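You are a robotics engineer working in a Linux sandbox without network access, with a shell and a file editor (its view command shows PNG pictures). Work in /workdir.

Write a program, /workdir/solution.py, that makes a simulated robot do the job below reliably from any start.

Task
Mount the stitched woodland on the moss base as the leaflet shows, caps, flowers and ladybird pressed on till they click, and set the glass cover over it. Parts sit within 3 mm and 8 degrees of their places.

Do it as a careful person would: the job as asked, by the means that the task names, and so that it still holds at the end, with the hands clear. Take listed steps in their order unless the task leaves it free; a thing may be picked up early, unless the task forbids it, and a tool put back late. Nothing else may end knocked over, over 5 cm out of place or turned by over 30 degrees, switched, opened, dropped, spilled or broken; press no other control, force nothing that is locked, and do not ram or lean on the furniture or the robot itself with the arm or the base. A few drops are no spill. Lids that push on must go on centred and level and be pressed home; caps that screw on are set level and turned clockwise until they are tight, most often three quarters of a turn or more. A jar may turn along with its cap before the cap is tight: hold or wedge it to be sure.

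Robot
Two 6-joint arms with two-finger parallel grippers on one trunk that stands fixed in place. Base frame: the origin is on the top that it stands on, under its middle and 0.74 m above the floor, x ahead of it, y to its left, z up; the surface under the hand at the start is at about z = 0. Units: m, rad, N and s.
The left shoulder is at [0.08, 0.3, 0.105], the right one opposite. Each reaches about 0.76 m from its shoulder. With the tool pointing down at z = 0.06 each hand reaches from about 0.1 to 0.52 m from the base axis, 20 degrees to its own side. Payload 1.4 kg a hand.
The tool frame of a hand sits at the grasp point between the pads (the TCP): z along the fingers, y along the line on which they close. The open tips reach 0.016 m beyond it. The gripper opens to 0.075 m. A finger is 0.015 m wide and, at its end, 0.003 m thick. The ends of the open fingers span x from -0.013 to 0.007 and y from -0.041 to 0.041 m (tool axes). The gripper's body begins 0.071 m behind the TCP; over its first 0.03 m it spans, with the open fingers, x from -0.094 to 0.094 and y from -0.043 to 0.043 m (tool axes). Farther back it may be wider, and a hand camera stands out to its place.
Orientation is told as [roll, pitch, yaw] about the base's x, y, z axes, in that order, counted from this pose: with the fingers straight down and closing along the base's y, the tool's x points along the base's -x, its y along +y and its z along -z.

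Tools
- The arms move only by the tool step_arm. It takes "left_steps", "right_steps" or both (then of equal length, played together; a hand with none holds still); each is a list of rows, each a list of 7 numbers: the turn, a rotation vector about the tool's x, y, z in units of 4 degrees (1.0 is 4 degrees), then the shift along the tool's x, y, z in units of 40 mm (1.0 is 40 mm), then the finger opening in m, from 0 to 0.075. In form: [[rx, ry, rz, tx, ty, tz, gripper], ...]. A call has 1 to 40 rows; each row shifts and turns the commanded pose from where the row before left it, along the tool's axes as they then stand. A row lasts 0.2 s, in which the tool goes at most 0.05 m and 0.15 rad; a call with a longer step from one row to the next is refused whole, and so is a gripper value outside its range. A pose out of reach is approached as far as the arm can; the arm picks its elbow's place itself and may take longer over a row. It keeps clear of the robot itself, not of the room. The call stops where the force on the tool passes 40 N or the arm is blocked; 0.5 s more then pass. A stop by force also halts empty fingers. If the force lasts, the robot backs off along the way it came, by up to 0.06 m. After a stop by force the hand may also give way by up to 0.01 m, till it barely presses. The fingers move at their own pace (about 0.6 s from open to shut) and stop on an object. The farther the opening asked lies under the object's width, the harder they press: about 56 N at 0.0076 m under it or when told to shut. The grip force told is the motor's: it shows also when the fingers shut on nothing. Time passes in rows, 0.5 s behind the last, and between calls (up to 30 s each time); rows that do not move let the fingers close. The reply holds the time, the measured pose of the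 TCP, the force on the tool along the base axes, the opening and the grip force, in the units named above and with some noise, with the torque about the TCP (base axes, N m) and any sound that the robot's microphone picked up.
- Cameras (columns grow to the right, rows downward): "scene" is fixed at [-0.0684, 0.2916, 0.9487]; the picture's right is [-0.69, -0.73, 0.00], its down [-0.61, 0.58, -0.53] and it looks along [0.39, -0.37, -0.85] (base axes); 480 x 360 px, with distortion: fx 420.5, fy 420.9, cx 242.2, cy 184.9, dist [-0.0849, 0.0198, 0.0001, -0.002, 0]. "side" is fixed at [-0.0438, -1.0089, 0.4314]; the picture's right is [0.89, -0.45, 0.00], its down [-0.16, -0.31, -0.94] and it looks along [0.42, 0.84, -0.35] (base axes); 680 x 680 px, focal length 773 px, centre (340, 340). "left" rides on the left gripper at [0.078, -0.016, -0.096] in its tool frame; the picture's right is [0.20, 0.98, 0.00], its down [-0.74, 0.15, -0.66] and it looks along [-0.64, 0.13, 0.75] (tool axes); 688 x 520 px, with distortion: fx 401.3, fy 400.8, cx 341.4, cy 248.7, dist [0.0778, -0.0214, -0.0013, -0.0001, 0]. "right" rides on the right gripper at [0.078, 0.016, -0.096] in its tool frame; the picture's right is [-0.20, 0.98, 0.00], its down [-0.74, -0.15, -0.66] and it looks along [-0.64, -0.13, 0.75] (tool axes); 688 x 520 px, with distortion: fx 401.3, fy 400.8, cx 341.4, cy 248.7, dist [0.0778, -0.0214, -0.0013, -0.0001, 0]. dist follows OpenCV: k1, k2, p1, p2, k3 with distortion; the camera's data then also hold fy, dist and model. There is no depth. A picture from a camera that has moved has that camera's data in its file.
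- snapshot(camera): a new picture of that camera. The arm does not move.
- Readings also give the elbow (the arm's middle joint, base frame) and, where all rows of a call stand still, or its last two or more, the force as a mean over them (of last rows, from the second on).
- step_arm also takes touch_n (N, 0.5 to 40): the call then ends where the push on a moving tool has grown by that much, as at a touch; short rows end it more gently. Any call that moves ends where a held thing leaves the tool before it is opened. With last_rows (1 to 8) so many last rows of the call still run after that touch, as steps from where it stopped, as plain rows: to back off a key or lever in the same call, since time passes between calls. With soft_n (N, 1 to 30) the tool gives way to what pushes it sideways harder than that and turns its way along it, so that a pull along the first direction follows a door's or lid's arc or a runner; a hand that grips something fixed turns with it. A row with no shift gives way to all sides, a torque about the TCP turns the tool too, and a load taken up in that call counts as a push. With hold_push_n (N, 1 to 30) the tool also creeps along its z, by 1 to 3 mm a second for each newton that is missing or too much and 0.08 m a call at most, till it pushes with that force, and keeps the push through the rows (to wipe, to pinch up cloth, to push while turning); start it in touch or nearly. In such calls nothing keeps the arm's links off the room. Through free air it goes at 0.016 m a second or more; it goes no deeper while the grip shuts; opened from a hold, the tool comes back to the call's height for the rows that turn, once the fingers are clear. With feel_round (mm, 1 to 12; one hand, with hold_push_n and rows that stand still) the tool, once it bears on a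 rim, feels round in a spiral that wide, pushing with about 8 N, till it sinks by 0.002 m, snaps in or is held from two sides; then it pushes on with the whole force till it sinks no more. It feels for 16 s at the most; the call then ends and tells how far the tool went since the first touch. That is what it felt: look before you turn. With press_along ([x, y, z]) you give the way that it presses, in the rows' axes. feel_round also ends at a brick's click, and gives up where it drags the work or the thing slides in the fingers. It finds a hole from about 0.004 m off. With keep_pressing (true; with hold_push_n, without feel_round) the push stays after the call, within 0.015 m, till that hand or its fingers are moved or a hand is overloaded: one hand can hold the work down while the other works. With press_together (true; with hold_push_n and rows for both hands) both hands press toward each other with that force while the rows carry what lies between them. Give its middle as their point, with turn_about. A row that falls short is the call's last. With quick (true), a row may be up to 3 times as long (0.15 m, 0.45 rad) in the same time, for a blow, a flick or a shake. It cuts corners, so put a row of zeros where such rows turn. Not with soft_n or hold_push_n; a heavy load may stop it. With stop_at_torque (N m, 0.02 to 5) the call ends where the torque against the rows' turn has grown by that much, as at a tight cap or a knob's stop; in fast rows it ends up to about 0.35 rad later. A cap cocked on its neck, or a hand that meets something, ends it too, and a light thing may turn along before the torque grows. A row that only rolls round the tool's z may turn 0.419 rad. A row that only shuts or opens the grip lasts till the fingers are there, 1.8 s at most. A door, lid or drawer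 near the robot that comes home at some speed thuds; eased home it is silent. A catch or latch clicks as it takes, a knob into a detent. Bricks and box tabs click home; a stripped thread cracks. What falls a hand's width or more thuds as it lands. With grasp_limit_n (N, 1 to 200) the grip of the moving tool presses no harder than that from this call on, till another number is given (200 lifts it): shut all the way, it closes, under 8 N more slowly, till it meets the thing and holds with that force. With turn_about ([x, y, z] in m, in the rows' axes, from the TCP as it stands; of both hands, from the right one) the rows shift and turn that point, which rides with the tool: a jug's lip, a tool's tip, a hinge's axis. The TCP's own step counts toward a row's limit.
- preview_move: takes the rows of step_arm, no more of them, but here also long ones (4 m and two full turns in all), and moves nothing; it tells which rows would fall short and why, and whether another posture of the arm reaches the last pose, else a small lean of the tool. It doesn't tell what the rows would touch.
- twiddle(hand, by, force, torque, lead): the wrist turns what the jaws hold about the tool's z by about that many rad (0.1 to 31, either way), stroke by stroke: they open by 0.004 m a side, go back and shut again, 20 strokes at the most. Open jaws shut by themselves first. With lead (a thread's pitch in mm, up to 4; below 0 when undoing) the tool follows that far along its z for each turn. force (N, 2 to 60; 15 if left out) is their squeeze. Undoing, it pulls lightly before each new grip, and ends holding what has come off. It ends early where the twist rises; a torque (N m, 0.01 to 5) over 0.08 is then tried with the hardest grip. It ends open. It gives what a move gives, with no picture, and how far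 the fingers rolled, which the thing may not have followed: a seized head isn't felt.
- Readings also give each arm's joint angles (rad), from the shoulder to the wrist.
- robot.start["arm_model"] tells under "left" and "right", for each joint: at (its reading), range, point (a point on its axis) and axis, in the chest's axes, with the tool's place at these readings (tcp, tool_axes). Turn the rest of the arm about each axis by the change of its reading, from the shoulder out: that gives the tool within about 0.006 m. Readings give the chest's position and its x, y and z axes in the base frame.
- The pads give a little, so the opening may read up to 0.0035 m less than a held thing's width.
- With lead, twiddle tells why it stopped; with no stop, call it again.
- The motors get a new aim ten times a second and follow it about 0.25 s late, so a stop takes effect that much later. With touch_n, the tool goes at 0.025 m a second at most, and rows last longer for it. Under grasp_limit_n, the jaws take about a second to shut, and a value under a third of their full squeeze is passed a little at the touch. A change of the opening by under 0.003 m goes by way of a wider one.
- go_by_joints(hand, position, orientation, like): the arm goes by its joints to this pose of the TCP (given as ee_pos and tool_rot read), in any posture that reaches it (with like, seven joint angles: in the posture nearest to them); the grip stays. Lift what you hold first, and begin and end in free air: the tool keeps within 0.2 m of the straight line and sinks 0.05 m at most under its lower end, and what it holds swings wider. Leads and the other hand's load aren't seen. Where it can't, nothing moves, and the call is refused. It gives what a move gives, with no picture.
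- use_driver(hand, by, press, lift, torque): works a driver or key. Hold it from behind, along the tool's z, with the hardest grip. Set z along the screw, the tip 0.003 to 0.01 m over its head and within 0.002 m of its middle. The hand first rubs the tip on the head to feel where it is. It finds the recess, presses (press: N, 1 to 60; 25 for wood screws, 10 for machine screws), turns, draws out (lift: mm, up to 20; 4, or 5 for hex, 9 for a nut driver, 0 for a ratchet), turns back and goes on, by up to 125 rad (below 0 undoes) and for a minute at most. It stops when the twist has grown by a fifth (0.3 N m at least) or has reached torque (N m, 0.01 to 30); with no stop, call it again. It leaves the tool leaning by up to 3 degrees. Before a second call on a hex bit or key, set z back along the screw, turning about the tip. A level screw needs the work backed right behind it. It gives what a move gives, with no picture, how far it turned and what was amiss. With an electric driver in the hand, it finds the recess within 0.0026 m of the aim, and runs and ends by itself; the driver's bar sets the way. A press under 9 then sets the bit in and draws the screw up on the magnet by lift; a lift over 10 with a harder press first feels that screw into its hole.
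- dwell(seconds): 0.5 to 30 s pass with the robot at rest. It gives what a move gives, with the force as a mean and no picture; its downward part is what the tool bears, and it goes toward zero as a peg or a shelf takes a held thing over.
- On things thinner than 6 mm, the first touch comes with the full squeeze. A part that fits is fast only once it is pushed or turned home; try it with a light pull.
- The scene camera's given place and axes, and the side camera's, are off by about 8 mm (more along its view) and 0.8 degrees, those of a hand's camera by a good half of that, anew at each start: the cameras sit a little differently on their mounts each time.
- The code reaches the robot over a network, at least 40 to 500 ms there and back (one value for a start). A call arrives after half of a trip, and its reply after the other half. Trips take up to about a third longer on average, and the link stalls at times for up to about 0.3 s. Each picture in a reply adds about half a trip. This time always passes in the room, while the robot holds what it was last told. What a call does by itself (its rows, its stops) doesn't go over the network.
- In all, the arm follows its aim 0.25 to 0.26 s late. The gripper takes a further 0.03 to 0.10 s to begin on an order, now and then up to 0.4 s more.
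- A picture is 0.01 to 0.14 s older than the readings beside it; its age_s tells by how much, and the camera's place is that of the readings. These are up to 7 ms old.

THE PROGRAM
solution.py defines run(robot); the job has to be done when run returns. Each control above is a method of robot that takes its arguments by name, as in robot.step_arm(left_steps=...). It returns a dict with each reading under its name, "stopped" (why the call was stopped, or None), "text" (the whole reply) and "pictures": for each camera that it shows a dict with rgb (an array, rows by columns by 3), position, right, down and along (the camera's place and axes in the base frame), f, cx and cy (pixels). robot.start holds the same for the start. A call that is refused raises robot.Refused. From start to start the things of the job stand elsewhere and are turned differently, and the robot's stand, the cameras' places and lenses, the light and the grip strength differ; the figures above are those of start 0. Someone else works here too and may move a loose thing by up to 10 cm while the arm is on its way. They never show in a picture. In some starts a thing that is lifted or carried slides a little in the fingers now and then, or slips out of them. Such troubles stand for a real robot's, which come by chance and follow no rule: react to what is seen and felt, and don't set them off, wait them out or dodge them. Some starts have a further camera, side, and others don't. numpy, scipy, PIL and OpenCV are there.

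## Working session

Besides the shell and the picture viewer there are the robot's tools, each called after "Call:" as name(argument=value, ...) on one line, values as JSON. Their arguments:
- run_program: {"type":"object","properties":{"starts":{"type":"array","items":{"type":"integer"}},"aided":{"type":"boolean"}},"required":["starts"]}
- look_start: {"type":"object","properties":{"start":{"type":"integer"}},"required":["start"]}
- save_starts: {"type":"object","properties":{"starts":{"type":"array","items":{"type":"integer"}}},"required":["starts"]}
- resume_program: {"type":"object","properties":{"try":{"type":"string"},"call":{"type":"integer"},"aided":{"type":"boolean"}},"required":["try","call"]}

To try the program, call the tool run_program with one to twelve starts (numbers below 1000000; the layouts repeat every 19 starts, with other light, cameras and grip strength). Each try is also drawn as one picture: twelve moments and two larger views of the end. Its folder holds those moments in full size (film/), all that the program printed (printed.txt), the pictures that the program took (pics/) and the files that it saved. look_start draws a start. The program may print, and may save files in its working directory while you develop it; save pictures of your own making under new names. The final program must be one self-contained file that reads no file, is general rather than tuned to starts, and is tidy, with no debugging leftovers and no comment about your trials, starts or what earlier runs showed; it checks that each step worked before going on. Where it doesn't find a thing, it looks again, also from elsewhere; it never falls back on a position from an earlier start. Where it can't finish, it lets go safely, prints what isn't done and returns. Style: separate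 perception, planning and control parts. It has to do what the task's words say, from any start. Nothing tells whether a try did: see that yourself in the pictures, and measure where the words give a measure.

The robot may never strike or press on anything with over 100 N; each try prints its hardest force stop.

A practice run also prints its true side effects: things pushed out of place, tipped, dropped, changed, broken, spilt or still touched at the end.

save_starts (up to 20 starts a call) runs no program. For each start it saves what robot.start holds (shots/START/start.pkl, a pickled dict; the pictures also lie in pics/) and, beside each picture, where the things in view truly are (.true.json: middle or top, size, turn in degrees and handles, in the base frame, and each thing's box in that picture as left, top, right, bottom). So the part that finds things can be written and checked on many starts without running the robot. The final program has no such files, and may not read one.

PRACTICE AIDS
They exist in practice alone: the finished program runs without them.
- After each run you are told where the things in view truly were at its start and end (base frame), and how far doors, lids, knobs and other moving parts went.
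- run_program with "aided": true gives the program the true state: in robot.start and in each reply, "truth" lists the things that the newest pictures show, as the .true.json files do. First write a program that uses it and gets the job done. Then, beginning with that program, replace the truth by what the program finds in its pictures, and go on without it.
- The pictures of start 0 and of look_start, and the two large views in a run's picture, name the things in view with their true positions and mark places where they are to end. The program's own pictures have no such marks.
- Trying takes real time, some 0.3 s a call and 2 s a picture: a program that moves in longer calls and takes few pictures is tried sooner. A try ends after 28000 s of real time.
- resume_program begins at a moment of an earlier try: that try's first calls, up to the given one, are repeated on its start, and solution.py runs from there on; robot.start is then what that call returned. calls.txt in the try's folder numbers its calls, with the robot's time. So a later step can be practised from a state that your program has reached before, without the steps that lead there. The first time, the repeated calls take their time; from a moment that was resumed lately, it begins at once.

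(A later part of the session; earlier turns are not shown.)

Call:
run_program(starts=[113,114,115,116,117,118,120,121,122,123,124,125], aided=false)

```text
start 113: the program ran to its end; ended at 2104 s after 914 calls; force stops 0; side effects: none; picture: runs/035_start113/film.png
truly, at the start (base frame, m): moss base middle [0.316, 0.266, 0.017], turned -82.0 degrees; stitched snail middle [0.313, 0.736, 0.018], turned 155.0 degrees; stitched acorn middle [0.154, 0.353, 0.021], turned 37.0 degrees; stitched acorn middle [0.563, 0.523, 0.021], turned -57.0 degrees; tall fern middle [0.082, 0.566, 0.005], turned -36.0 degrees; short fern middle [0.51, 0.608, 0.005], turned 137.0 degrees; short toadstool stalk middle [0.479, 0.241, 0.023], turned 34.0 degrees; medium toadstool stalk middle [0.08, 0.463, 0.033], turned -166.0 degrees; tall toadstool stalk middle [0.421, 0.59, 0.05], turned -90.0 degrees; short flower stem middle [0.162, 0.477, 0.027], turned -109.0 degrees; tall flower stem middle [0.421, 0.52, 0.046], turned -90.0 degrees; glass cover middle [0.357, -0.124, 0.091], turned 166.0 degrees; toadstool cap middle [0.065, 0.157, 0.009], turned -147.0 degrees; toadstool cap middle [0.086, 0.066, 0.01], turned -130.0 degrees; toadstool cap middle [0.228, 0.083, 0.014], turned -158.0 degrees; flower head middle [0.088, 0.626, 0.009], turned -117.0 degrees
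truly, at the end (base frame, m): moss base middle [0.317, 0.265, 0.017], turned -82.0 degrees; stitched snail middle [0.256, 0.265, 0.041], turned -82.0 degrees; stitched acorn middle [0.293, 0.283, 0.043], turned -144.0 degrees; stitched acorn middle [0.269, 0.214, 0.043], turned -102.0 degrees; tall fern middle [0.362, 0.314, 0.073], turned 97.0 degrees; short fern middle [0.367, 0.224, 0.064], turned 99.0 degrees; short toadstool stalk middle [0.3, 0.243, 0.045], turned 100.0 degrees; medium toadstool stalk middle [0.318, 0.314, 0.055], turned 51.0 degrees; tall toadstool stalk middle [0.349, 0.267, 0.066], turned -133.0 degrees; short flower stem middle [0.268, 0.313, 0.049], turned 129.0 degrees; tall flower stem middle [0.322, 0.203, 0.062], turned -134.0 degrees; glass cover middle [0.315, 0.266, 0.109], turned -109.0 degrees; toadstool cap middle [0.3, 0.243, 0.069], turned 10.0 degrees; toadstool cap middle [0.318, 0.314, 0.09], turned 10.0 degrees; toadstool cap middle [0.349, 0.267, 0.116], turned -139.0 degrees; flower head middle [0.268, 0.313, 0.077], turned 148.0 degrees
Setback: the outer acorn is not where it was.
Setback: the left hand did not get hold of the outer acorn.
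Setback: the medium stalk has turned against its seat.
Setback: the right hand did not get hold of the tall fern.
Setback: the tall fern has swung round in the right hand.
Setback: the tall fern did not go home.
Setback: the tall fern is not where it was.
Setback: the right hand did not get hold of the short fern.
The woodland is mounted and covered.

start 114: the program ran to its end; ended at 1359 s after 729 calls; force stops 2, the hardest at 40 N; side effects: none; picture: runs/035_start114/film.png
truly, at the start (base frame, m): moss base middle [0.316, -0.13, 0.017], turned -90.0 degrees; stitched snail middle [0.514, 0.139, 0.018], turned -112.0 degrees; stitched acorn middle [0.113, -0.031, 0.021], turned 73.0 degrees; stitched acorn middle [0.478, -0.073, 0.021], turned 152.0 degrees; tall fern middle [0.578, 0.173, 0.005], turned -175.0 degrees; short fern middle [0.492, 0.222, 0.005], turned 6.0 degrees; short toadstool stalk middle [0.565, 0.217, 0.023], turned 133.0 degrees; medium toadstool stalk middle [0.525, 0.321, 0.033], turned 141.0 degrees; tall toadstool stalk middle [0.421, 0.19, 0.05], turned -90.0 degrees; short flower stem middle [0.088, 0.065, 0.027], turned -18.0 degrees; tall flower stem middle [0.421, 0.12, 0.046], turned -90.0 degrees; glass cover middle [0.243, -0.502, 0.091], turned 56.0 degrees; toadstool cap middle [0.459, -0.292, 0.009], turned 30.0 degrees; toadstool cap middle [0.321, -0.287, 0.01], turned -137.0 degrees; toadstool cap middle [0.223, -0.298, 0.014], turned -45.0 degrees; flower head middle [0.464, -0.025, 0.009], turned 169.0 degrees
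truly, at the end (base frame, m): moss base middle [0.316, -0.13, 0.017], turned -90.0 degrees; stitched snail middle [0.256, -0.122, 0.041], turned -90.0 degrees; stitched acorn middle [0.262, -0.174, 0.043], turned 124.0 degrees; stitched acorn middle [0.295, -0.109, 0.043], turned 168.0 degrees; tall fern middle [0.368, -0.088, 0.073], turned -91.0 degrees; short fern middle [0.36, -0.178, 0.064], turned 91.0 degrees; short toadstool stalk middle [0.296, -0.15, 0.045], turned 79.0 degrees; medium toadstool stalk middle [0.324, -0.082, 0.055], turned 72.0 degrees; tall toadstool stalk middle [0.348, -0.133, 0.066], turned -144.0 degrees; short flower stem middle [0.274, -0.076, 0.049], turned 135.0 degrees; tall flower stem middle [0.313, -0.192, 0.062], turned -135.0 degrees; glass cover middle [0.315, -0.131, 0.109], turned 157.0 degrees; toadstool cap middle [0.296, -0.15, 0.069], turned 59.0 degrees; toadstool cap middle [0.324, -0.082, 0.09], turned 118.0 degrees; toadstool cap middle [0.348, -0.133, 0.116], turned -17.0 degrees; flower head middle [0.274, -0.076, 0.077], turned -177.0 degrees
Setback: the left hand came against something by the tall fern.
The woodland is mounted and covered.

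start 115: the program ran to its end; ended at 1335 s after 694 calls; force stops 0; side effects: none; picture: runs/035_start115/film.png
truly, at the start (base frame, m): moss base middle [0.313, 0.246, 0.017], turned 90.0 degrees; stitched snail middle [0.17, 0.505, 0.018], turned -15.0 degrees; stitched acorn middle [0.19, 0.614, 0.01], turned -55.0 degrees; stitched acorn middle [0.128, 0.561, 0.021], turned 148.0 degrees; tall fern middle [0.48, 0.442, 0.05], turned -123.0 degrees; short fern middle [0.475, 0.25, 0.005], turned -162.0 degrees; short toadstool stalk middle [0.484, 0.497, 0.008], turned 89.0 degrees; medium toadstool stalk middle [0.105, 0.687, 0.033], turned 99.0 degrees; tall toadstool stalk middle [0.421, 0.59, 0.05], turned -90.0 degrees; short flower stem middle [0.442, 0.378, 0.027], turned -77.0 degrees; tall flower stem middle [0.421, 0.52, 0.046], turned -90.0 degrees; glass cover middle [0.187, -0.105, 0.091], turned -106.0 degrees; toadstool cap middle [0.232, 0.081, 0.009], turned 109.0 degrees; toadstool cap middle [0.509, -0.016, 0.01], turned -108.0 degrees; toadstool cap middle [0.146, 0.159, 0.014], turned -25.0 degrees; flower head middle [0.297, 0.52, 0.027], turned 150.0 degrees
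truly, at the end (base frame, m): moss base middle [0.314, 0.246, 0.017], turned 90.0 degrees; stitched snail middle [0.374, 0.239, 0.041], turned 90.0 degrees; stitched acorn middle [0.367, 0.291, 0.043], turned 62.0 degrees; stitched acorn middle [0.335, 0.225, 0.043], turned 53.0 degrees; tall fern middle [0.262, 0.204, 0.073], turned 90.0 degrees; short fern middle [0.269, 0.294, 0.064], turned 91.0 degrees; short toadstool stalk middle [0.333, 0.266, 0.045], turned 16.0 degrees; medium toadstool stalk middle [0.306, 0.198, 0.055], turned 17.0 degrees; tall toadstool stalk middle [0.282, 0.249, 0.066], turned -144.0 degrees; short flower stem middle [0.356, 0.192, 0.049], turned -133.0 degrees; tall flower stem middle [0.316, 0.308, 0.062], turned 106.0 degrees; glass cover middle [0.312, 0.247, 0.109], turned -28.0 degrees; toadstool cap middle [0.333, 0.266, 0.069], turned -177.0 degrees; toadstool cap middle [0.306, 0.198, 0.09], turned 106.0 degrees; toadstool cap middle [0.282, 0.249, 0.116], turned 96.0 degrees; flower head middle [0.356, 0.192, 0.077], turned -126.0 degrees
The woodland is mounted and covered.

start 116: the program ran to its end; ended at 1376 s after 697 calls; force stops 1, the hardest at 40 N; side effects: none; picture: runs/035_start116/film.png
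truly, at the start (base frame, m): moss base middle [0.316, -0.03, 0.017], turned -90.0 degrees; stitched snail middle [0.133, 0.406, 0.018], turned -48.0 degrees; stitched acorn middle [0.472, 0.096, 0.021], turned -49.0 degrees; stitched acorn middle [0.526, 0.278, 0.021], turned 65.0 degrees; tall fern middle [0.581, 0.201, 0.005], turned -52.0 degrees; short fern middle [0.456, -0.073, 0.005], turned 51.0 degrees; short toadstool stalk middle [0.585, 0.292, 0.023], turned -87.0 degrees; medium toadstool stalk middle [0.132, 0.06, 0.033], turned 98.0 degrees; tall toadstool stalk middle [0.421, 0.29, 0.05], turned -90.0 degrees; short flower stem middle [0.324, 0.101, 0.027], turned -58.0 degrees; tall flower stem middle [0.421, 0.22, 0.046], turned -90.0 degrees; glass cover middle [0.248, -0.399, 0.091], turned 81.0 degrees; toadstool cap middle [0.448, -0.256, 0.009], turned 90.0 degrees; toadstool cap middle [0.305, -0.241, 0.01], turned 118.0 degrees; toadstool cap middle [0.159, -0.19, 0.014], turned 24.0 degrees; flower head middle [0.178, 0.308, 0.009], turned 29.0 degrees
truly, at the end (base frame, m): moss base middle [0.316, -0.03, 0.017], turned -90.0 degrees; stitched snail middle [0.256, -0.022, 0.041], turned -91.0 degrees; stitched acorn middle [0.295, -0.009, 0.043], turned 146.0 degrees; stitched acorn middle [0.262, -0.074, 0.043], turned -141.0 degrees; tall fern middle [0.368, 0.012, 0.073], turned 90.0 degrees; short fern middle [0.36, -0.078, 0.064], turned 89.0 degrees; short toadstool stalk middle [0.296, -0.05, 0.045], turned -138.0 degrees; medium toadstool stalk middle [0.324, 0.018, 0.055], turned 122.0 degrees; tall toadstool stalk middle [0.348, -0.033, 0.066], turned -137.0 degrees; short flower stem middle [0.274, 0.024, 0.049],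 turned 96.0 degrees; tall flower stem middle [0.313, -0.092, 0.062], turned -134.0 degrees; glass cover middle [0.316, -0.03, 0.109], turned 171.0 degrees; toadstool cap middle [0.296, -0.05, 0.069], turned 136.0 degrees; toadstool cap middle [0.324, 0.018, 0.09], turned 143.0 degrees; toadstool cap middle [0.348, -0.033, 0.116], turned -174.0 degrees; flower head middle [0.274, 0.024, 0.077], turned 39.0 degrees
Setback: the yellow cap is not where it was.
The woodland is mounted and covered.

start 117: the program ran to its end; ended at 1415 s after 703 calls; force stops 0; side effects: none; picture: runs/035_start117/film.png
truly, at the start (base frame, m): moss base middle [0.317, -0.008, 0.017], turned -87.0 degrees; stitched snail middle [0.164, 0.332, 0.018], turned -134.0 degrees; stitched acorn middle [0.135, 0.069, 0.021], turned 11.0 degrees; stitched acorn middle [0.31, 0.445, 0.027], turned -114.0 degrees; tall fern middle [0.551, 0.333, 0.005], turned -149.0 degrees; short fern middle [0.463, 0.099, 0.005], turned -2.0 degrees; short toadstool stalk middle [0.129, 0.172, 0.023], turned -99.0 degrees; medium toadstool stalk middle [0.187, 0.225, 0.033], turned -35.0 degrees; tall toadstool stalk middle [0.421, 0.34, 0.05], turned -90.0 degrees; short flower stem middle [0.51, 0.472, 0.027], turned -175.0 degrees; tall flower stem middle [0.421, 0.27, 0.046], turned -90.0 degrees; glass cover middle [0.264, -0.379, 0.091], turned -95.0 degrees; toadstool cap middle [0.439, -0.371, 0.009], turned -177.0 degrees; toadstool cap middle [0.339, -0.212, 0.01], turned 88.0 degrees; toadstool cap middle [0.111, -0.126, 0.014], turned -136.0 degrees; flower head middle [0.392, 0.197, 0.027], turned -139.0 degrees
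truly, at the end (base frame, m): moss base middle [0.317, -0.007, 0.017], turned -87.0 degrees; stitched snail middle [0.257, -0.002, 0.041], turned -86.0 degrees; stitched acorn middle [0.295, 0.012, 0.043], turned 171.0 degrees; stitched acorn middle [0.266, -0.054, 0.043], turned 163.0 degrees; tall fern middle [0.367, 0.038, 0.073], turned 93.0 degrees; short fern middle [0.364, -0.053, 0.064], turned 94.0 degrees; short toadstool stalk middle [0.298, -0.029, 0.045], turned 144.0 degrees; medium toadstool stalk middle [0.323, 0.041, 0.055], turned 33.0 degrees; tall toadstool stalk middle [0.349, -0.008, 0.066], turned -138.0 degrees; short flower stem middle [0.272, 0.044, 0.049], turned 95.0 degrees; tall flower stem middle [0.317, -0.07, 0.062], turned -147.0 degrees; glass cover middle [0.316, -0.009, 0.109], turned -8.0 degrees; toadstool cap middle [0.298, -0.029, 0.069], turned 79.0 degrees; toadstool cap middle [0.323, 0.041, 0.09], turned -56.0 degrees; toadstool cap middle [0.349, -0.008, 0.116], turned 42.0 degrees; flower head middle [0.272, 0.044, 0.077], turned 177.0 degrees
Setback: the blue flower is not where it was.
The woodland is mounted and covered.

start 118: the program ran to its end; ended at 1392 s after 713 calls; force stops 0; side effects: none; picture: runs/035_start118/film.png
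truly, at the start (base frame, m): moss base middle [0.3, -0.02, 0.017], turned -82.0 degrees; stitched snail middle [0.155, 0.395, 0.018], turned 149.0 degrees; stitched acorn middle [0.168, 0.171, 0.021], turned -113.0 degrees; stitched acorn middle [0.251, 0.29, 0.027], turned -90.0 degrees; tall fern middle [0.129, 0.088, 0.005], turned 174.0 degrees; short fern middle [0.504, 0.312, 0.005], turned 86.0 degrees; short toadstool stalk middle [0.257, 0.441, 0.023], turned -68.0 degrees; medium toadstool stalk middle [0.508, 0.394, 0.033], turned -56.0 degrees; tall toadstool stalk middle [0.421, 0.29, 0.05], turned -90.0 degrees; short flower stem middle [0.162, 0.224, 0.027], turned -6.0 degrees; tall flower stem middle [0.421, 0.22, 0.046], turned -90.0 degrees; glass cover middle [0.336, -0.442, 0.091], turned 87.0 degrees; toadstool cap middle [0.468, -0.178, 0.009], turned -78.0 degrees; toadstool cap middle [0.298, -0.202, 0.01], turned -162.0 degrees; toadstool cap middle [0.09, -0.112, 0.014], turned 112.0 degrees; flower head middle [0.106, 0.043, 0.01], turned -8.0 degrees
truly, at the end (base frame, m): moss base middle [0.3, -0.02, 0.017], turned -82.0 degrees; stitched snail middle [0.24, -0.019, 0.041], turned -82.0 degrees; stitched acorn middle [0.277, -0.002, 0.043], turned 105.0 degrees; stitched acorn middle [0.253, -0.07, 0.043], turned 84.0 degrees; tall fern middle [0.346, 0.029, 0.073], turned -84.0 degrees; short fern middle [0.35, -0.061, 0.064], turned 99.0 degrees; short toadstool stalk middle [0.283, -0.042, 0.045], turned 159.0 degrees; medium toadstool stalk middle [0.302, 0.029, 0.055], turned -129.0 degrees; tall toadstool stalk middle [0.332, -0.018, 0.066], turned -128.0 degrees; short flower stem middle [0.252, 0.028, 0.049], turned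 -177.0 degrees; tall flower stem middle [0.306, -0.082, 0.062], turned -141.0 degrees; glass cover middle [0.3, -0.022, 0.109], turned -171.0 degrees; toadstool cap middle [0.283, -0.042, 0.069], turned 170.0 degrees; toadstool cap middle [0.302, 0.029, 0.09], turned 95.0 degrees; toadstool cap middle [0.332, -0.018, 0.116], turned 167.0 degrees; flower head middle [0.252, 0.028, 0.077], turned 100.0 degrees
The woodland is mounted and covered.

start 120: the program ran to its end; ended at 1497 s after 731 calls; force stops 0; side effects: none; picture: runs/035_start120/film.png
truly, at the start (base frame, m): moss base middle [0.316, -0.13, 0.017], turned -90.0 degrees; stitched snail middle [0.191, 0.027, 0.007], turned -93.0 degrees; stitched acorn middle [0.272, 0.005, 0.021], turned 35.0 degrees; stitched acorn middle [0.52, 0.315, 0.021], turned 171.0 degrees; tall fern middle [0.403, 0.372, 0.005], turned 147.0 degrees; short fern middle [0.292, 0.349, 0.005], turned 97.0 degrees; short toadstool stalk middle [0.12, -0.055, 0.023], turned 130.0 degrees; medium toadstool stalk middle [0.14, 0.137, 0.033], turned 28.0 degrees; tall toadstool stalk middle [0.421, 0.19, 0.05], turned -90.0 degrees; short flower stem middle [0.365, 0.004, 0.027], turned 130.0 degrees; tall flower stem middle [0.421, 0.12, 0.046], turned -90.0 degrees; glass cover middle [0.182, -0.515, 0.091], turned -3.0 degrees; toadstool cap middle [0.459, -0.161, 0.009], turned -4.0 degrees; toadstool cap middle [0.339, -0.378, 0.01], turned -78.0 degrees; toadstool cap middle [0.151, -0.321, 0.014], turned 106.0 degrees; flower head middle [0.48, 0.206, 0.009], turned 115.0 degrees
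truly, at the end (base frame, m): moss base middle [0.316, -0.13, 0.017], turned -90.0 degrees; stitched snail middle [0.256, -0.122, 0.041], turned -90.0 degrees; stitched acorn middle [0.262, -0.174, 0.043], turned 30.0 degrees; stitched acorn middle [0.295, -0.109, 0.043], turned -32.0 degrees; tall fern middle [0.368, -0.088, 0.073], turned 90.0 degrees; short fern middle [0.36, -0.178, 0.064], turned -90.0 degrees; short toadstool stalk middle [0.296, -0.15, 0.045], turned 49.0 degrees; medium toadstool stalk middle [0.324, -0.082, 0.055], turned -150.0 degrees; tall toadstool stalk middle [0.348, -0.133, 0.066], turned -134.0 degrees; short flower stem middle [0.274, -0.076, 0.049], turned 113.0 degrees; tall flower stem middle [0.313, -0.192, 0.062], turned 6.0 degrees; glass cover middle [0.314, -0.131, 0.109], turned 129.0 degrees; toadstool cap middle [0.296, -0.15, 0.069], turned 31.0 degrees; toadstool cap middle [0.324, -0.082, 0.09], turned 158.0 degrees; toadstool cap middle [0.348, -0.133, 0.116], turned -31.0 degrees; flower head middle [0.274, -0.076, 0.077], turned -127.0 degrees
The woodland is mounted and covered.

start 121: the program ran to its end; ended at 2409 s after 1058 calls; force stops 0; side effects: none; picture: runs/035_start121/film.png
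truly, at the start (base frame, m): moss base middle [0.301, -0.058, 0.017], turned -84.0 degrees; stitched snail middle [0.188, 0.332, 0.007], turned 111.0 degrees; stitched acorn middle [0.093, 0.031, 0.021], turned 144.0 degrees; stitched acorn middle [0.145, 0.345, 0.01], turned -126.0 degrees; tall fern middle [0.569, 0.261, 0.005], turned -14.0 degrees; short fern middle [0.191, 0.248, 0.005], turned -36.0 degrees; short toadstool stalk middle [0.234, 0.43, 0.023], turned -50.0 degrees; medium toadstool stalk middle [0.263, 0.093, 0.033], turned -47.0 degrees; tall toadstool stalk middle [0.421, 0.29, 0.05], turned -90.0 degrees; short flower stem middle [0.153, 0.374, 0.027], turned 55.0 degrees; tall flower stem middle [0.421, 0.22, 0.046], turned -90.0 degrees; glass cover middle [0.263, -0.444, 0.091], turned 88.0 degrees; toadstool cap middle [0.159, -0.218, 0.009], turned 176.0 degrees; toadstool cap middle [0.447, -0.254, 0.01], turned -91.0 degrees; toadstool cap middle [0.078, -0.15, 0.014], turned 97.0 degrees; flower head middle [0.14, 0.267, 0.009], turned 106.0 degrees
truly, at the end (base frame, m): moss base middle [0.301, -0.058, 0.017], turned -84.0 degrees; stitched snail middle [0.241, -0.057, 0.041], turned -84.0 degrees; stitched acorn middle [0.278, -0.04, 0.043], turned -40.0 degrees; stitched acorn middle [0.252, -0.108, 0.043], turned -130.0 degrees; tall fern middle [0.349, -0.011, 0.073], turned 95.0 degrees; short fern middle [0.35, -0.101, 0.064], turned 97.0 degrees; short toadstool stalk middle [0.284, -0.08, 0.045], turned -177.0 degrees; medium toadstool stalk middle [0.304, -0.01, 0.055], turned -50.0 degrees; tall toadstool stalk middle [0.334, -0.058, 0.066], turned -101.0 degrees; short flower stem middle [0.254, -0.009, 0.049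], turned 164.0 degrees; tall flower stem middle [0.305, -0.12, 0.062], turned -133.0 degrees; glass cover middle [0.3, -0.059, 0.109], turned 174.0 degrees; toadstool cap middle [0.284, -0.08, 0.069], turned 7.0 degrees; toadstool cap middle [0.304, -0.01, 0.09], turned 173.0 degrees; toadstool cap middle [0.334, -0.058, 0.116], turned -173.0 degrees; flower head middle [0.254, -0.009, 0.077], turned 2.0 degrees
Setback: the short stalk is not where it was.
Setback: the tall stalk was taken for the short stalk.
Setback: the left hand did not get hold of the short stalk.
Setback: the tall stalk has not been found.
Setback: the tall fern has turned against its seat.
Setback: the left hand did not get hold of the tall fern.
Setback: the left hand did not get hold of the tall fern.
Setback: the tall fern is not where it was.
The woodland is mounted and covered.

start 122: the program ran to its end; ended at 1410 s after 746 calls; force stops 0; side effects: none; picture: runs/035_start122/film.png
truly, at the start (base frame, m): moss base middle [0.339, -0.061, 0.017], turned -89.0 degrees; stitched snail middle [0.397, 0.44, 0.018], turned -139.0 degrees; stitched acorn middle [0.162, 0.385, 0.021], turned 140.0 degrees; stitched acorn middle [0.579, 0.248, 0.021], turned 16.0 degrees; tall fern middle [0.243, 0.106, 0.005], turned 93.0 degrees; short fern middle [0.464, 0.17, 0.005], turned 14.0 degrees; short toadstool stalk middle [0.505, 0.288, 0.023], turned -146.0 degrees; medium toadstool stalk middle [0.457, 0.436, 0.033], turned 24.0 degrees; tall toadstool stalk middle [0.411, 0.295, 0.05], turned -89.0 degrees; short flower stem middle [0.175, 0.006, 0.027], turned 164.0 degrees; tall flower stem middle [0.412, 0.225, 0.046], turned -89.0 degrees; glass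 cover middle [0.256, -0.43, 0.091], turned -95.0 degrees; toadstool cap middle [0.445, -0.362, 0.009], turned -42.0 degrees; toadstool cap middle [0.43, -0.219, 0.01], turned -77.0 degrees; toadstool cap middle [0.235, -0.244, 0.014], turned -111.0 degrees; flower head middle [0.477, 0.238, 0.009], turned -84.0 degrees
truly, at the end (base frame, m): moss base middle [0.339, -0.062, 0.017], turned -89.0 degrees; stitched snail middle [0.279, -0.054, 0.041], turned -89.0 degrees; stitched acorn middle [0.318, -0.041, 0.043], turned 4.0 degrees; stitched acorn middle [0.286, -0.106, 0.043], turned 101.0 degrees; tall fern middle [0.39, -0.019, 0.073], turned -89.0 degrees; short fern middle [0.384, -0.109, 0.064], turned -88.0 degrees; short toadstool stalk middle [0.319, -0.082, 0.045], turned -166.0 degrees; medium toadstool stalk middle [0.346, -0.013, 0.055], turned -74.0 degrees; tall toadstool stalk middle [0.371, -0.064, 0.066], turned -135.0 degrees; short flower stem middle [0.296, -0.008, 0.049], turned 162.0 degrees; tall flower stem middle [0.337, -0.124, 0.062], turned -141.0 degrees; glass cover middle [0.338, -0.064, 0.109], turned -12.0 degrees; toadstool cap middle [0.319, -0.082, 0.069], turned 7.0 degrees; toadstool cap middle [0.346, -0.013, 0.09], turned -174.0 degrees; toadstool cap middle [0.371, -0.064, 0.116], turned -80.0 degrees; flower head middle [0.296, -0.008, 0.077], turned 28.0 degrees
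The woodland is mounted and covered.

start 123: the program ran to its end; ended at 2238 s after 1008 calls; force stops 0; side effects: none; picture: runs/035_start123/film.png
truly, at the start (base frame, m): moss base middle [0.292, -0.145, 0.017], turned -96.0 degrees; stitched snail middle [0.425, 0.323, 0.018], turned -157.0 degrees; stitched acorn middle [0.482, 0.153, 0.021], turned 179.0 degrees; stitched acorn middle [0.195, 0.325, 0.021], turned 131.0 degrees; tall fern middle [0.141, 0.245, 0.005], turned -82.0 degrees; short fern middle [0.33, 0.324, 0.005], turned -106.0 degrees; short toadstool stalk middle [0.557, 0.113, 0.023], turned -77.0 degrees; medium toadstool stalk middle [0.141, 0.303, 0.033], turned -2.0 degrees; tall toadstool stalk middle [0.409, 0.189, 0.05], turned -87.0 degrees; short flower stem middle [0.138, -0.167, 0.027], turned 74.0 degrees; tall flower stem middle [0.413, 0.119, 0.046], turned -87.0 degrees; glass cover middle [0.226, -0.484, 0.091], turned 81.0 degrees; toadstool cap middle [0.463, -0.375, 0.009], turned -156.0 degrees; toadstool cap middle [0.379, -0.339, 0.01], turned -87.0 degrees; toadstool cap middle [0.25, -0.313, 0.014], turned -62.0 degrees; flower head middle [0.469, 0.035, 0.009], turned 80.0 degrees
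truly, at the end (base frame, m): moss base middle [0.292, -0.145, 0.017], turned -96.0 degrees; stitched snail middle [0.233, -0.13, 0.041], turned -96.0 degrees; stitched acorn middle [0.234, -0.183, 0.043], turned 160.0 degrees; stitched acorn middle [0.274, -0.122, 0.043], turned -112.0 degrees; tall fern middle [0.348, -0.108, 0.073], turned -94.0 degrees; short fern middle [0.331, -0.197, 0.064], turned 86.0 degrees; short toadstool stalk middle [0.27, -0.163, 0.045], turned -146.0 degrees; medium toadstool stalk middle [0.127, 0.294, 0.007], turned -165.0 degrees; tall toadstool stalk middle [0.324, -0.151, 0.066], turned -117.0 degrees; short flower stem middle [0.256, -0.086, 0.049], turned -179.0 degrees; tall flower stem middle [0.283, -0.206, 0.062], turned -84.0 degrees; glass cover middle [0.226, -0.484, 0.091], turned 81.0 degrees; toadstool cap middle [0.27, -0.163, 0.069], turned 89.0 degrees; toadstool cap middle [0.379, -0.339, 0.01], turned -87.0 degrees; toadstool cap middle [0.324, -0.151, 0.116], turned -165.0 degrees; flower head middle [0.256, -0.086, 0.077], turned 34.0 degrees
Setback: the snail is not where it was.
Setback: the right hand fell short of its aim.
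Setback: the medium stalk is not where it was.
Setback: the right hand came against something by the medium stalk.
Setback: the right hand came against something by the medium stalk.
Setback: the right hand came down on something by the medium stalk.
Setback: the right hand came against something by the medium stalk.
Setback: the right hand fell short of its aim.
Setback: the medium stalk is not where it was.
Setback: the right hand came against something by the medium stalk.
Setback: the right hand came against something by the medium stalk.
Setback: the right hand came against something by the medium stalk.
Setback: the right hand came against something by the medium stalk.
Setback: the left hand did not get hold of the short fern.
Setback: the right hand did not get hold of the short fern.
Setback: the right hand did not get hold of the short fern.
Setback: the short fern did not go home.
Setback: the short fern is not where it was.
Not done: medium stalk, brown cap, cover.

start 124: the program ran to its end; ended at 1347 s after 660 calls; force stops 0; side effects: none; picture: runs/035_start124/film.png
truly, at the start (base frame, m): moss base middle [0.33, -0.129, 0.017], turned -87.0 degrees; stitched snail middle [0.154, 0.302, 0.018], turned 179.0 degrees; stitched acorn middle [0.06, 0.086, 0.021], turned -13.0 degrees; stitched acorn middle [0.112, 0.097, 0.021], turned 168.0 degrees; tall fern middle [0.508, 0.25, 0.005], turned 29.0 degrees; short fern middle [0.559, 0.132, 0.005], turned 21.0 degrees; short toadstool stalk middle [0.153, 0.117, 0.023], turned 151.0 degrees; medium toadstool stalk middle [0.316, 0.326, 0.033], turned 94.0 degrees; tall toadstool stalk middle [0.421, 0.19, 0.05], turned -90.0 degrees; tall flower stem middle [0.421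, 0.12, 0.046], turned -90.0 degrees; glass cover middle [0.44, -0.483, 0.091], turned 0.0 degrees; toadstool cap middle [0.175, -0.393, 0.009], turned -63.0 degrees; toadstool cap middle [0.156, -0.217, 0.01], turned 99.0 degrees; toadstool cap middle [0.255, -0.323, 0.014], turned 111.0 degrees; flower head middle [0.147, -0.066, 0.009], turned 15.0 degrees; flower head middle [0.419, 0.077, 0.027], turned 98.0 degrees
truly, at the end (base frame, m): moss base middle [0.329, -0.129, 0.017], turned -87.0 degrees; stitched snail middle [0.269, -0.124, 0.041], turned -87.0 degrees; stitched acorn middle [0.278, -0.175, 0.043], turned -66.0 degrees; stitched acorn middle [0.308, -0.109, 0.043], turned -78.0 degrees; tall fern middle [0.379, -0.084, 0.073], turned 94.0 degrees; short fern middle [0.375, -0.175, 0.064], turned -87.0 degrees; short toadstool stalk middle [0.311, -0.15, 0.045], turned 103.0 degrees; medium toadstool stalk middle [0.335, -0.081, 0.055], turned -102.0 degrees; tall toadstool stalk middle [0.361, -0.131, 0.066], turned -124.0 degrees; short flower stem middle [0.285, -0.077, 0.049], turned -108.0 degrees; tall flower stem middle [0.33, -0.191, 0.062], turned -134.0 degrees; glass cover middle [0.329, -0.13, 0.109], turned 74.0 degrees; toadstool cap middle [0.311, -0.15, 0.069], turned 179.0 degrees; toadstool cap middle [0.335, -0.081, 0.09], turned -126.0 degrees; toadstool cap middle [0.361, -0.131, 0.116], turned 139.0 degrees; flower head middle [0.285, -0.077, 0.077], turned -167.0 degrees
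Setback: the brown cap has turned against its seat.
The woodland is mounted and covered.

start 125: the program ran to its end; ended at 1483 s after 721 calls; force stops 0; side effects: none; picture: runs/035_start125/film.png
truly, at the start (base frame, m): moss base middle [0.281, 0.363, 0.017], turned 15.0 degrees; stitched snail middle [0.079, 0.751, 0.018], turned 56.0 degrees; stitched acorn middle [0.448, 0.33, 0.021], turned -85.0 degrees; stitched acorn middle [0.058, 0.495, 0.021], turned -127.0 degrees; tall fern middle [0.611, 0.74, 0.005], turned -33.0 degrees; short fern middle [0.457, 0.399, 0.005], turned 121.0 degrees; short toadstool stalk middle [0.482, 0.536, 0.023], turned -175.0 degrees; medium toadstool stalk middle [0.512, 0.604, 0.033], turned 52.0 degrees; tall toadstool stalk middle [0.421, 0.69, 0.05], turned -90.0 degrees; short flower stem middle [0.162, 0.631, 0.027], turned 140.0 degrees; tall flower stem middle [0.421, 0.62, 0.046], turned -90.0 degrees; glass cover middle [0.443, -0.023, 0.091], turned -164.0 degrees; toadstool cap middle [0.278, -0.027, 0.009], turned 99.0 degrees; toadstool cap middle [0.161, 0.184, 0.01], turned -16.0 degrees; toadstool cap middle [0.468, 0.268, 0.014], turned -13.0 degrees; flower head middle [0.354, 0.618, 0.027], turned 48.0 degrees
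truly, at the end (base frame, m): moss base middle [0.281, 0.363, 0.017], turned 14.0 degrees; stitched snail middle [0.289, 0.303, 0.041], turned 15.0 degrees; stitched acorn middle [0.266, 0.337, 0.043], turned -174.0 degrees; stitched acorn middle [0.337, 0.321, 0.043], turned 35.0 degrees; tall fern middle [0.227, 0.403, 0.073], turned -166.0 degrees; short fern middle [0.317, 0.417, 0.064], turned -165.0 degrees; short toadstool stalk middle [0.306, 0.349, 0.045], turned 161.0 degrees; medium toadstool stalk middle [0.233, 0.359, 0.055], turned 2.0 degrees; tall toadstool stalk middle [0.276, 0.395, 0.066], turned -95.0 degrees; short flower stem middle [0.24, 0.309, 0.049], turned -80.0 degrees; tall flower stem middle [0.342, 0.376, 0.062], turned -108.0 degrees; glass cover middle [0.282, 0.362, 0.109], turned -81.0 degrees; toadstool cap middle [0.306, 0.349, 0.069], turned 151.0 degrees; toadstool cap middle [0.233, 0.359, 0.09], turned 32.0 degrees; toadstool cap middle [0.276, 0.395, 0.116], turned -108.0 degrees; flower head middle [0.239, 0.309, 0.077], turned 136.0 degrees
Setback: the tall fern did not come along with the fingers.
Setback: the brown cap has turned against its seat.
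The woodland is mounted and covered.
```

```bash
cd /workdir && cat endpics.py && python3 endpics.py 035 113 114 115 116 117 118 && cp v/a.png v/e1.png && python3 endpics.py 035 120 121 122 123 124 125 && cp v/a.png v/e2.png
```

```text
"""endpics.py RUN starts... : crops round the woodland in the last two pictures of each try"""
import sys,cv2,glob,numpy as np
run=sys.argv[1];T=[]
for s in sys.argv[2:]:
    fs=sorted(glob.glob('runs/%s_start%s/pics/*.png'%(run,s)),key=lambda f:int(f.split('/')[-1].split('_')[0]))[-2:]
    for f in fs:
        im=cv2.imread(f);h,w=im.shape[:2]
        c=im[0:300,w//2-170:w//2+130]
        c=cv2.resize(c,(420,420),interpolation=cv2.INTER_CUBIC);cv2.putText(c,s+' '+f.split('/')[-1][:-4],(3,14),0,.5,(0,255,255));T.append(c)
T+=[T[0]*0]*(-len(T)%4);cv2.imwrite('/workdir/v/a.png',np.vstack([np.hstack(T[i:i+4]) for i in range(0,len(T),4)]))
```

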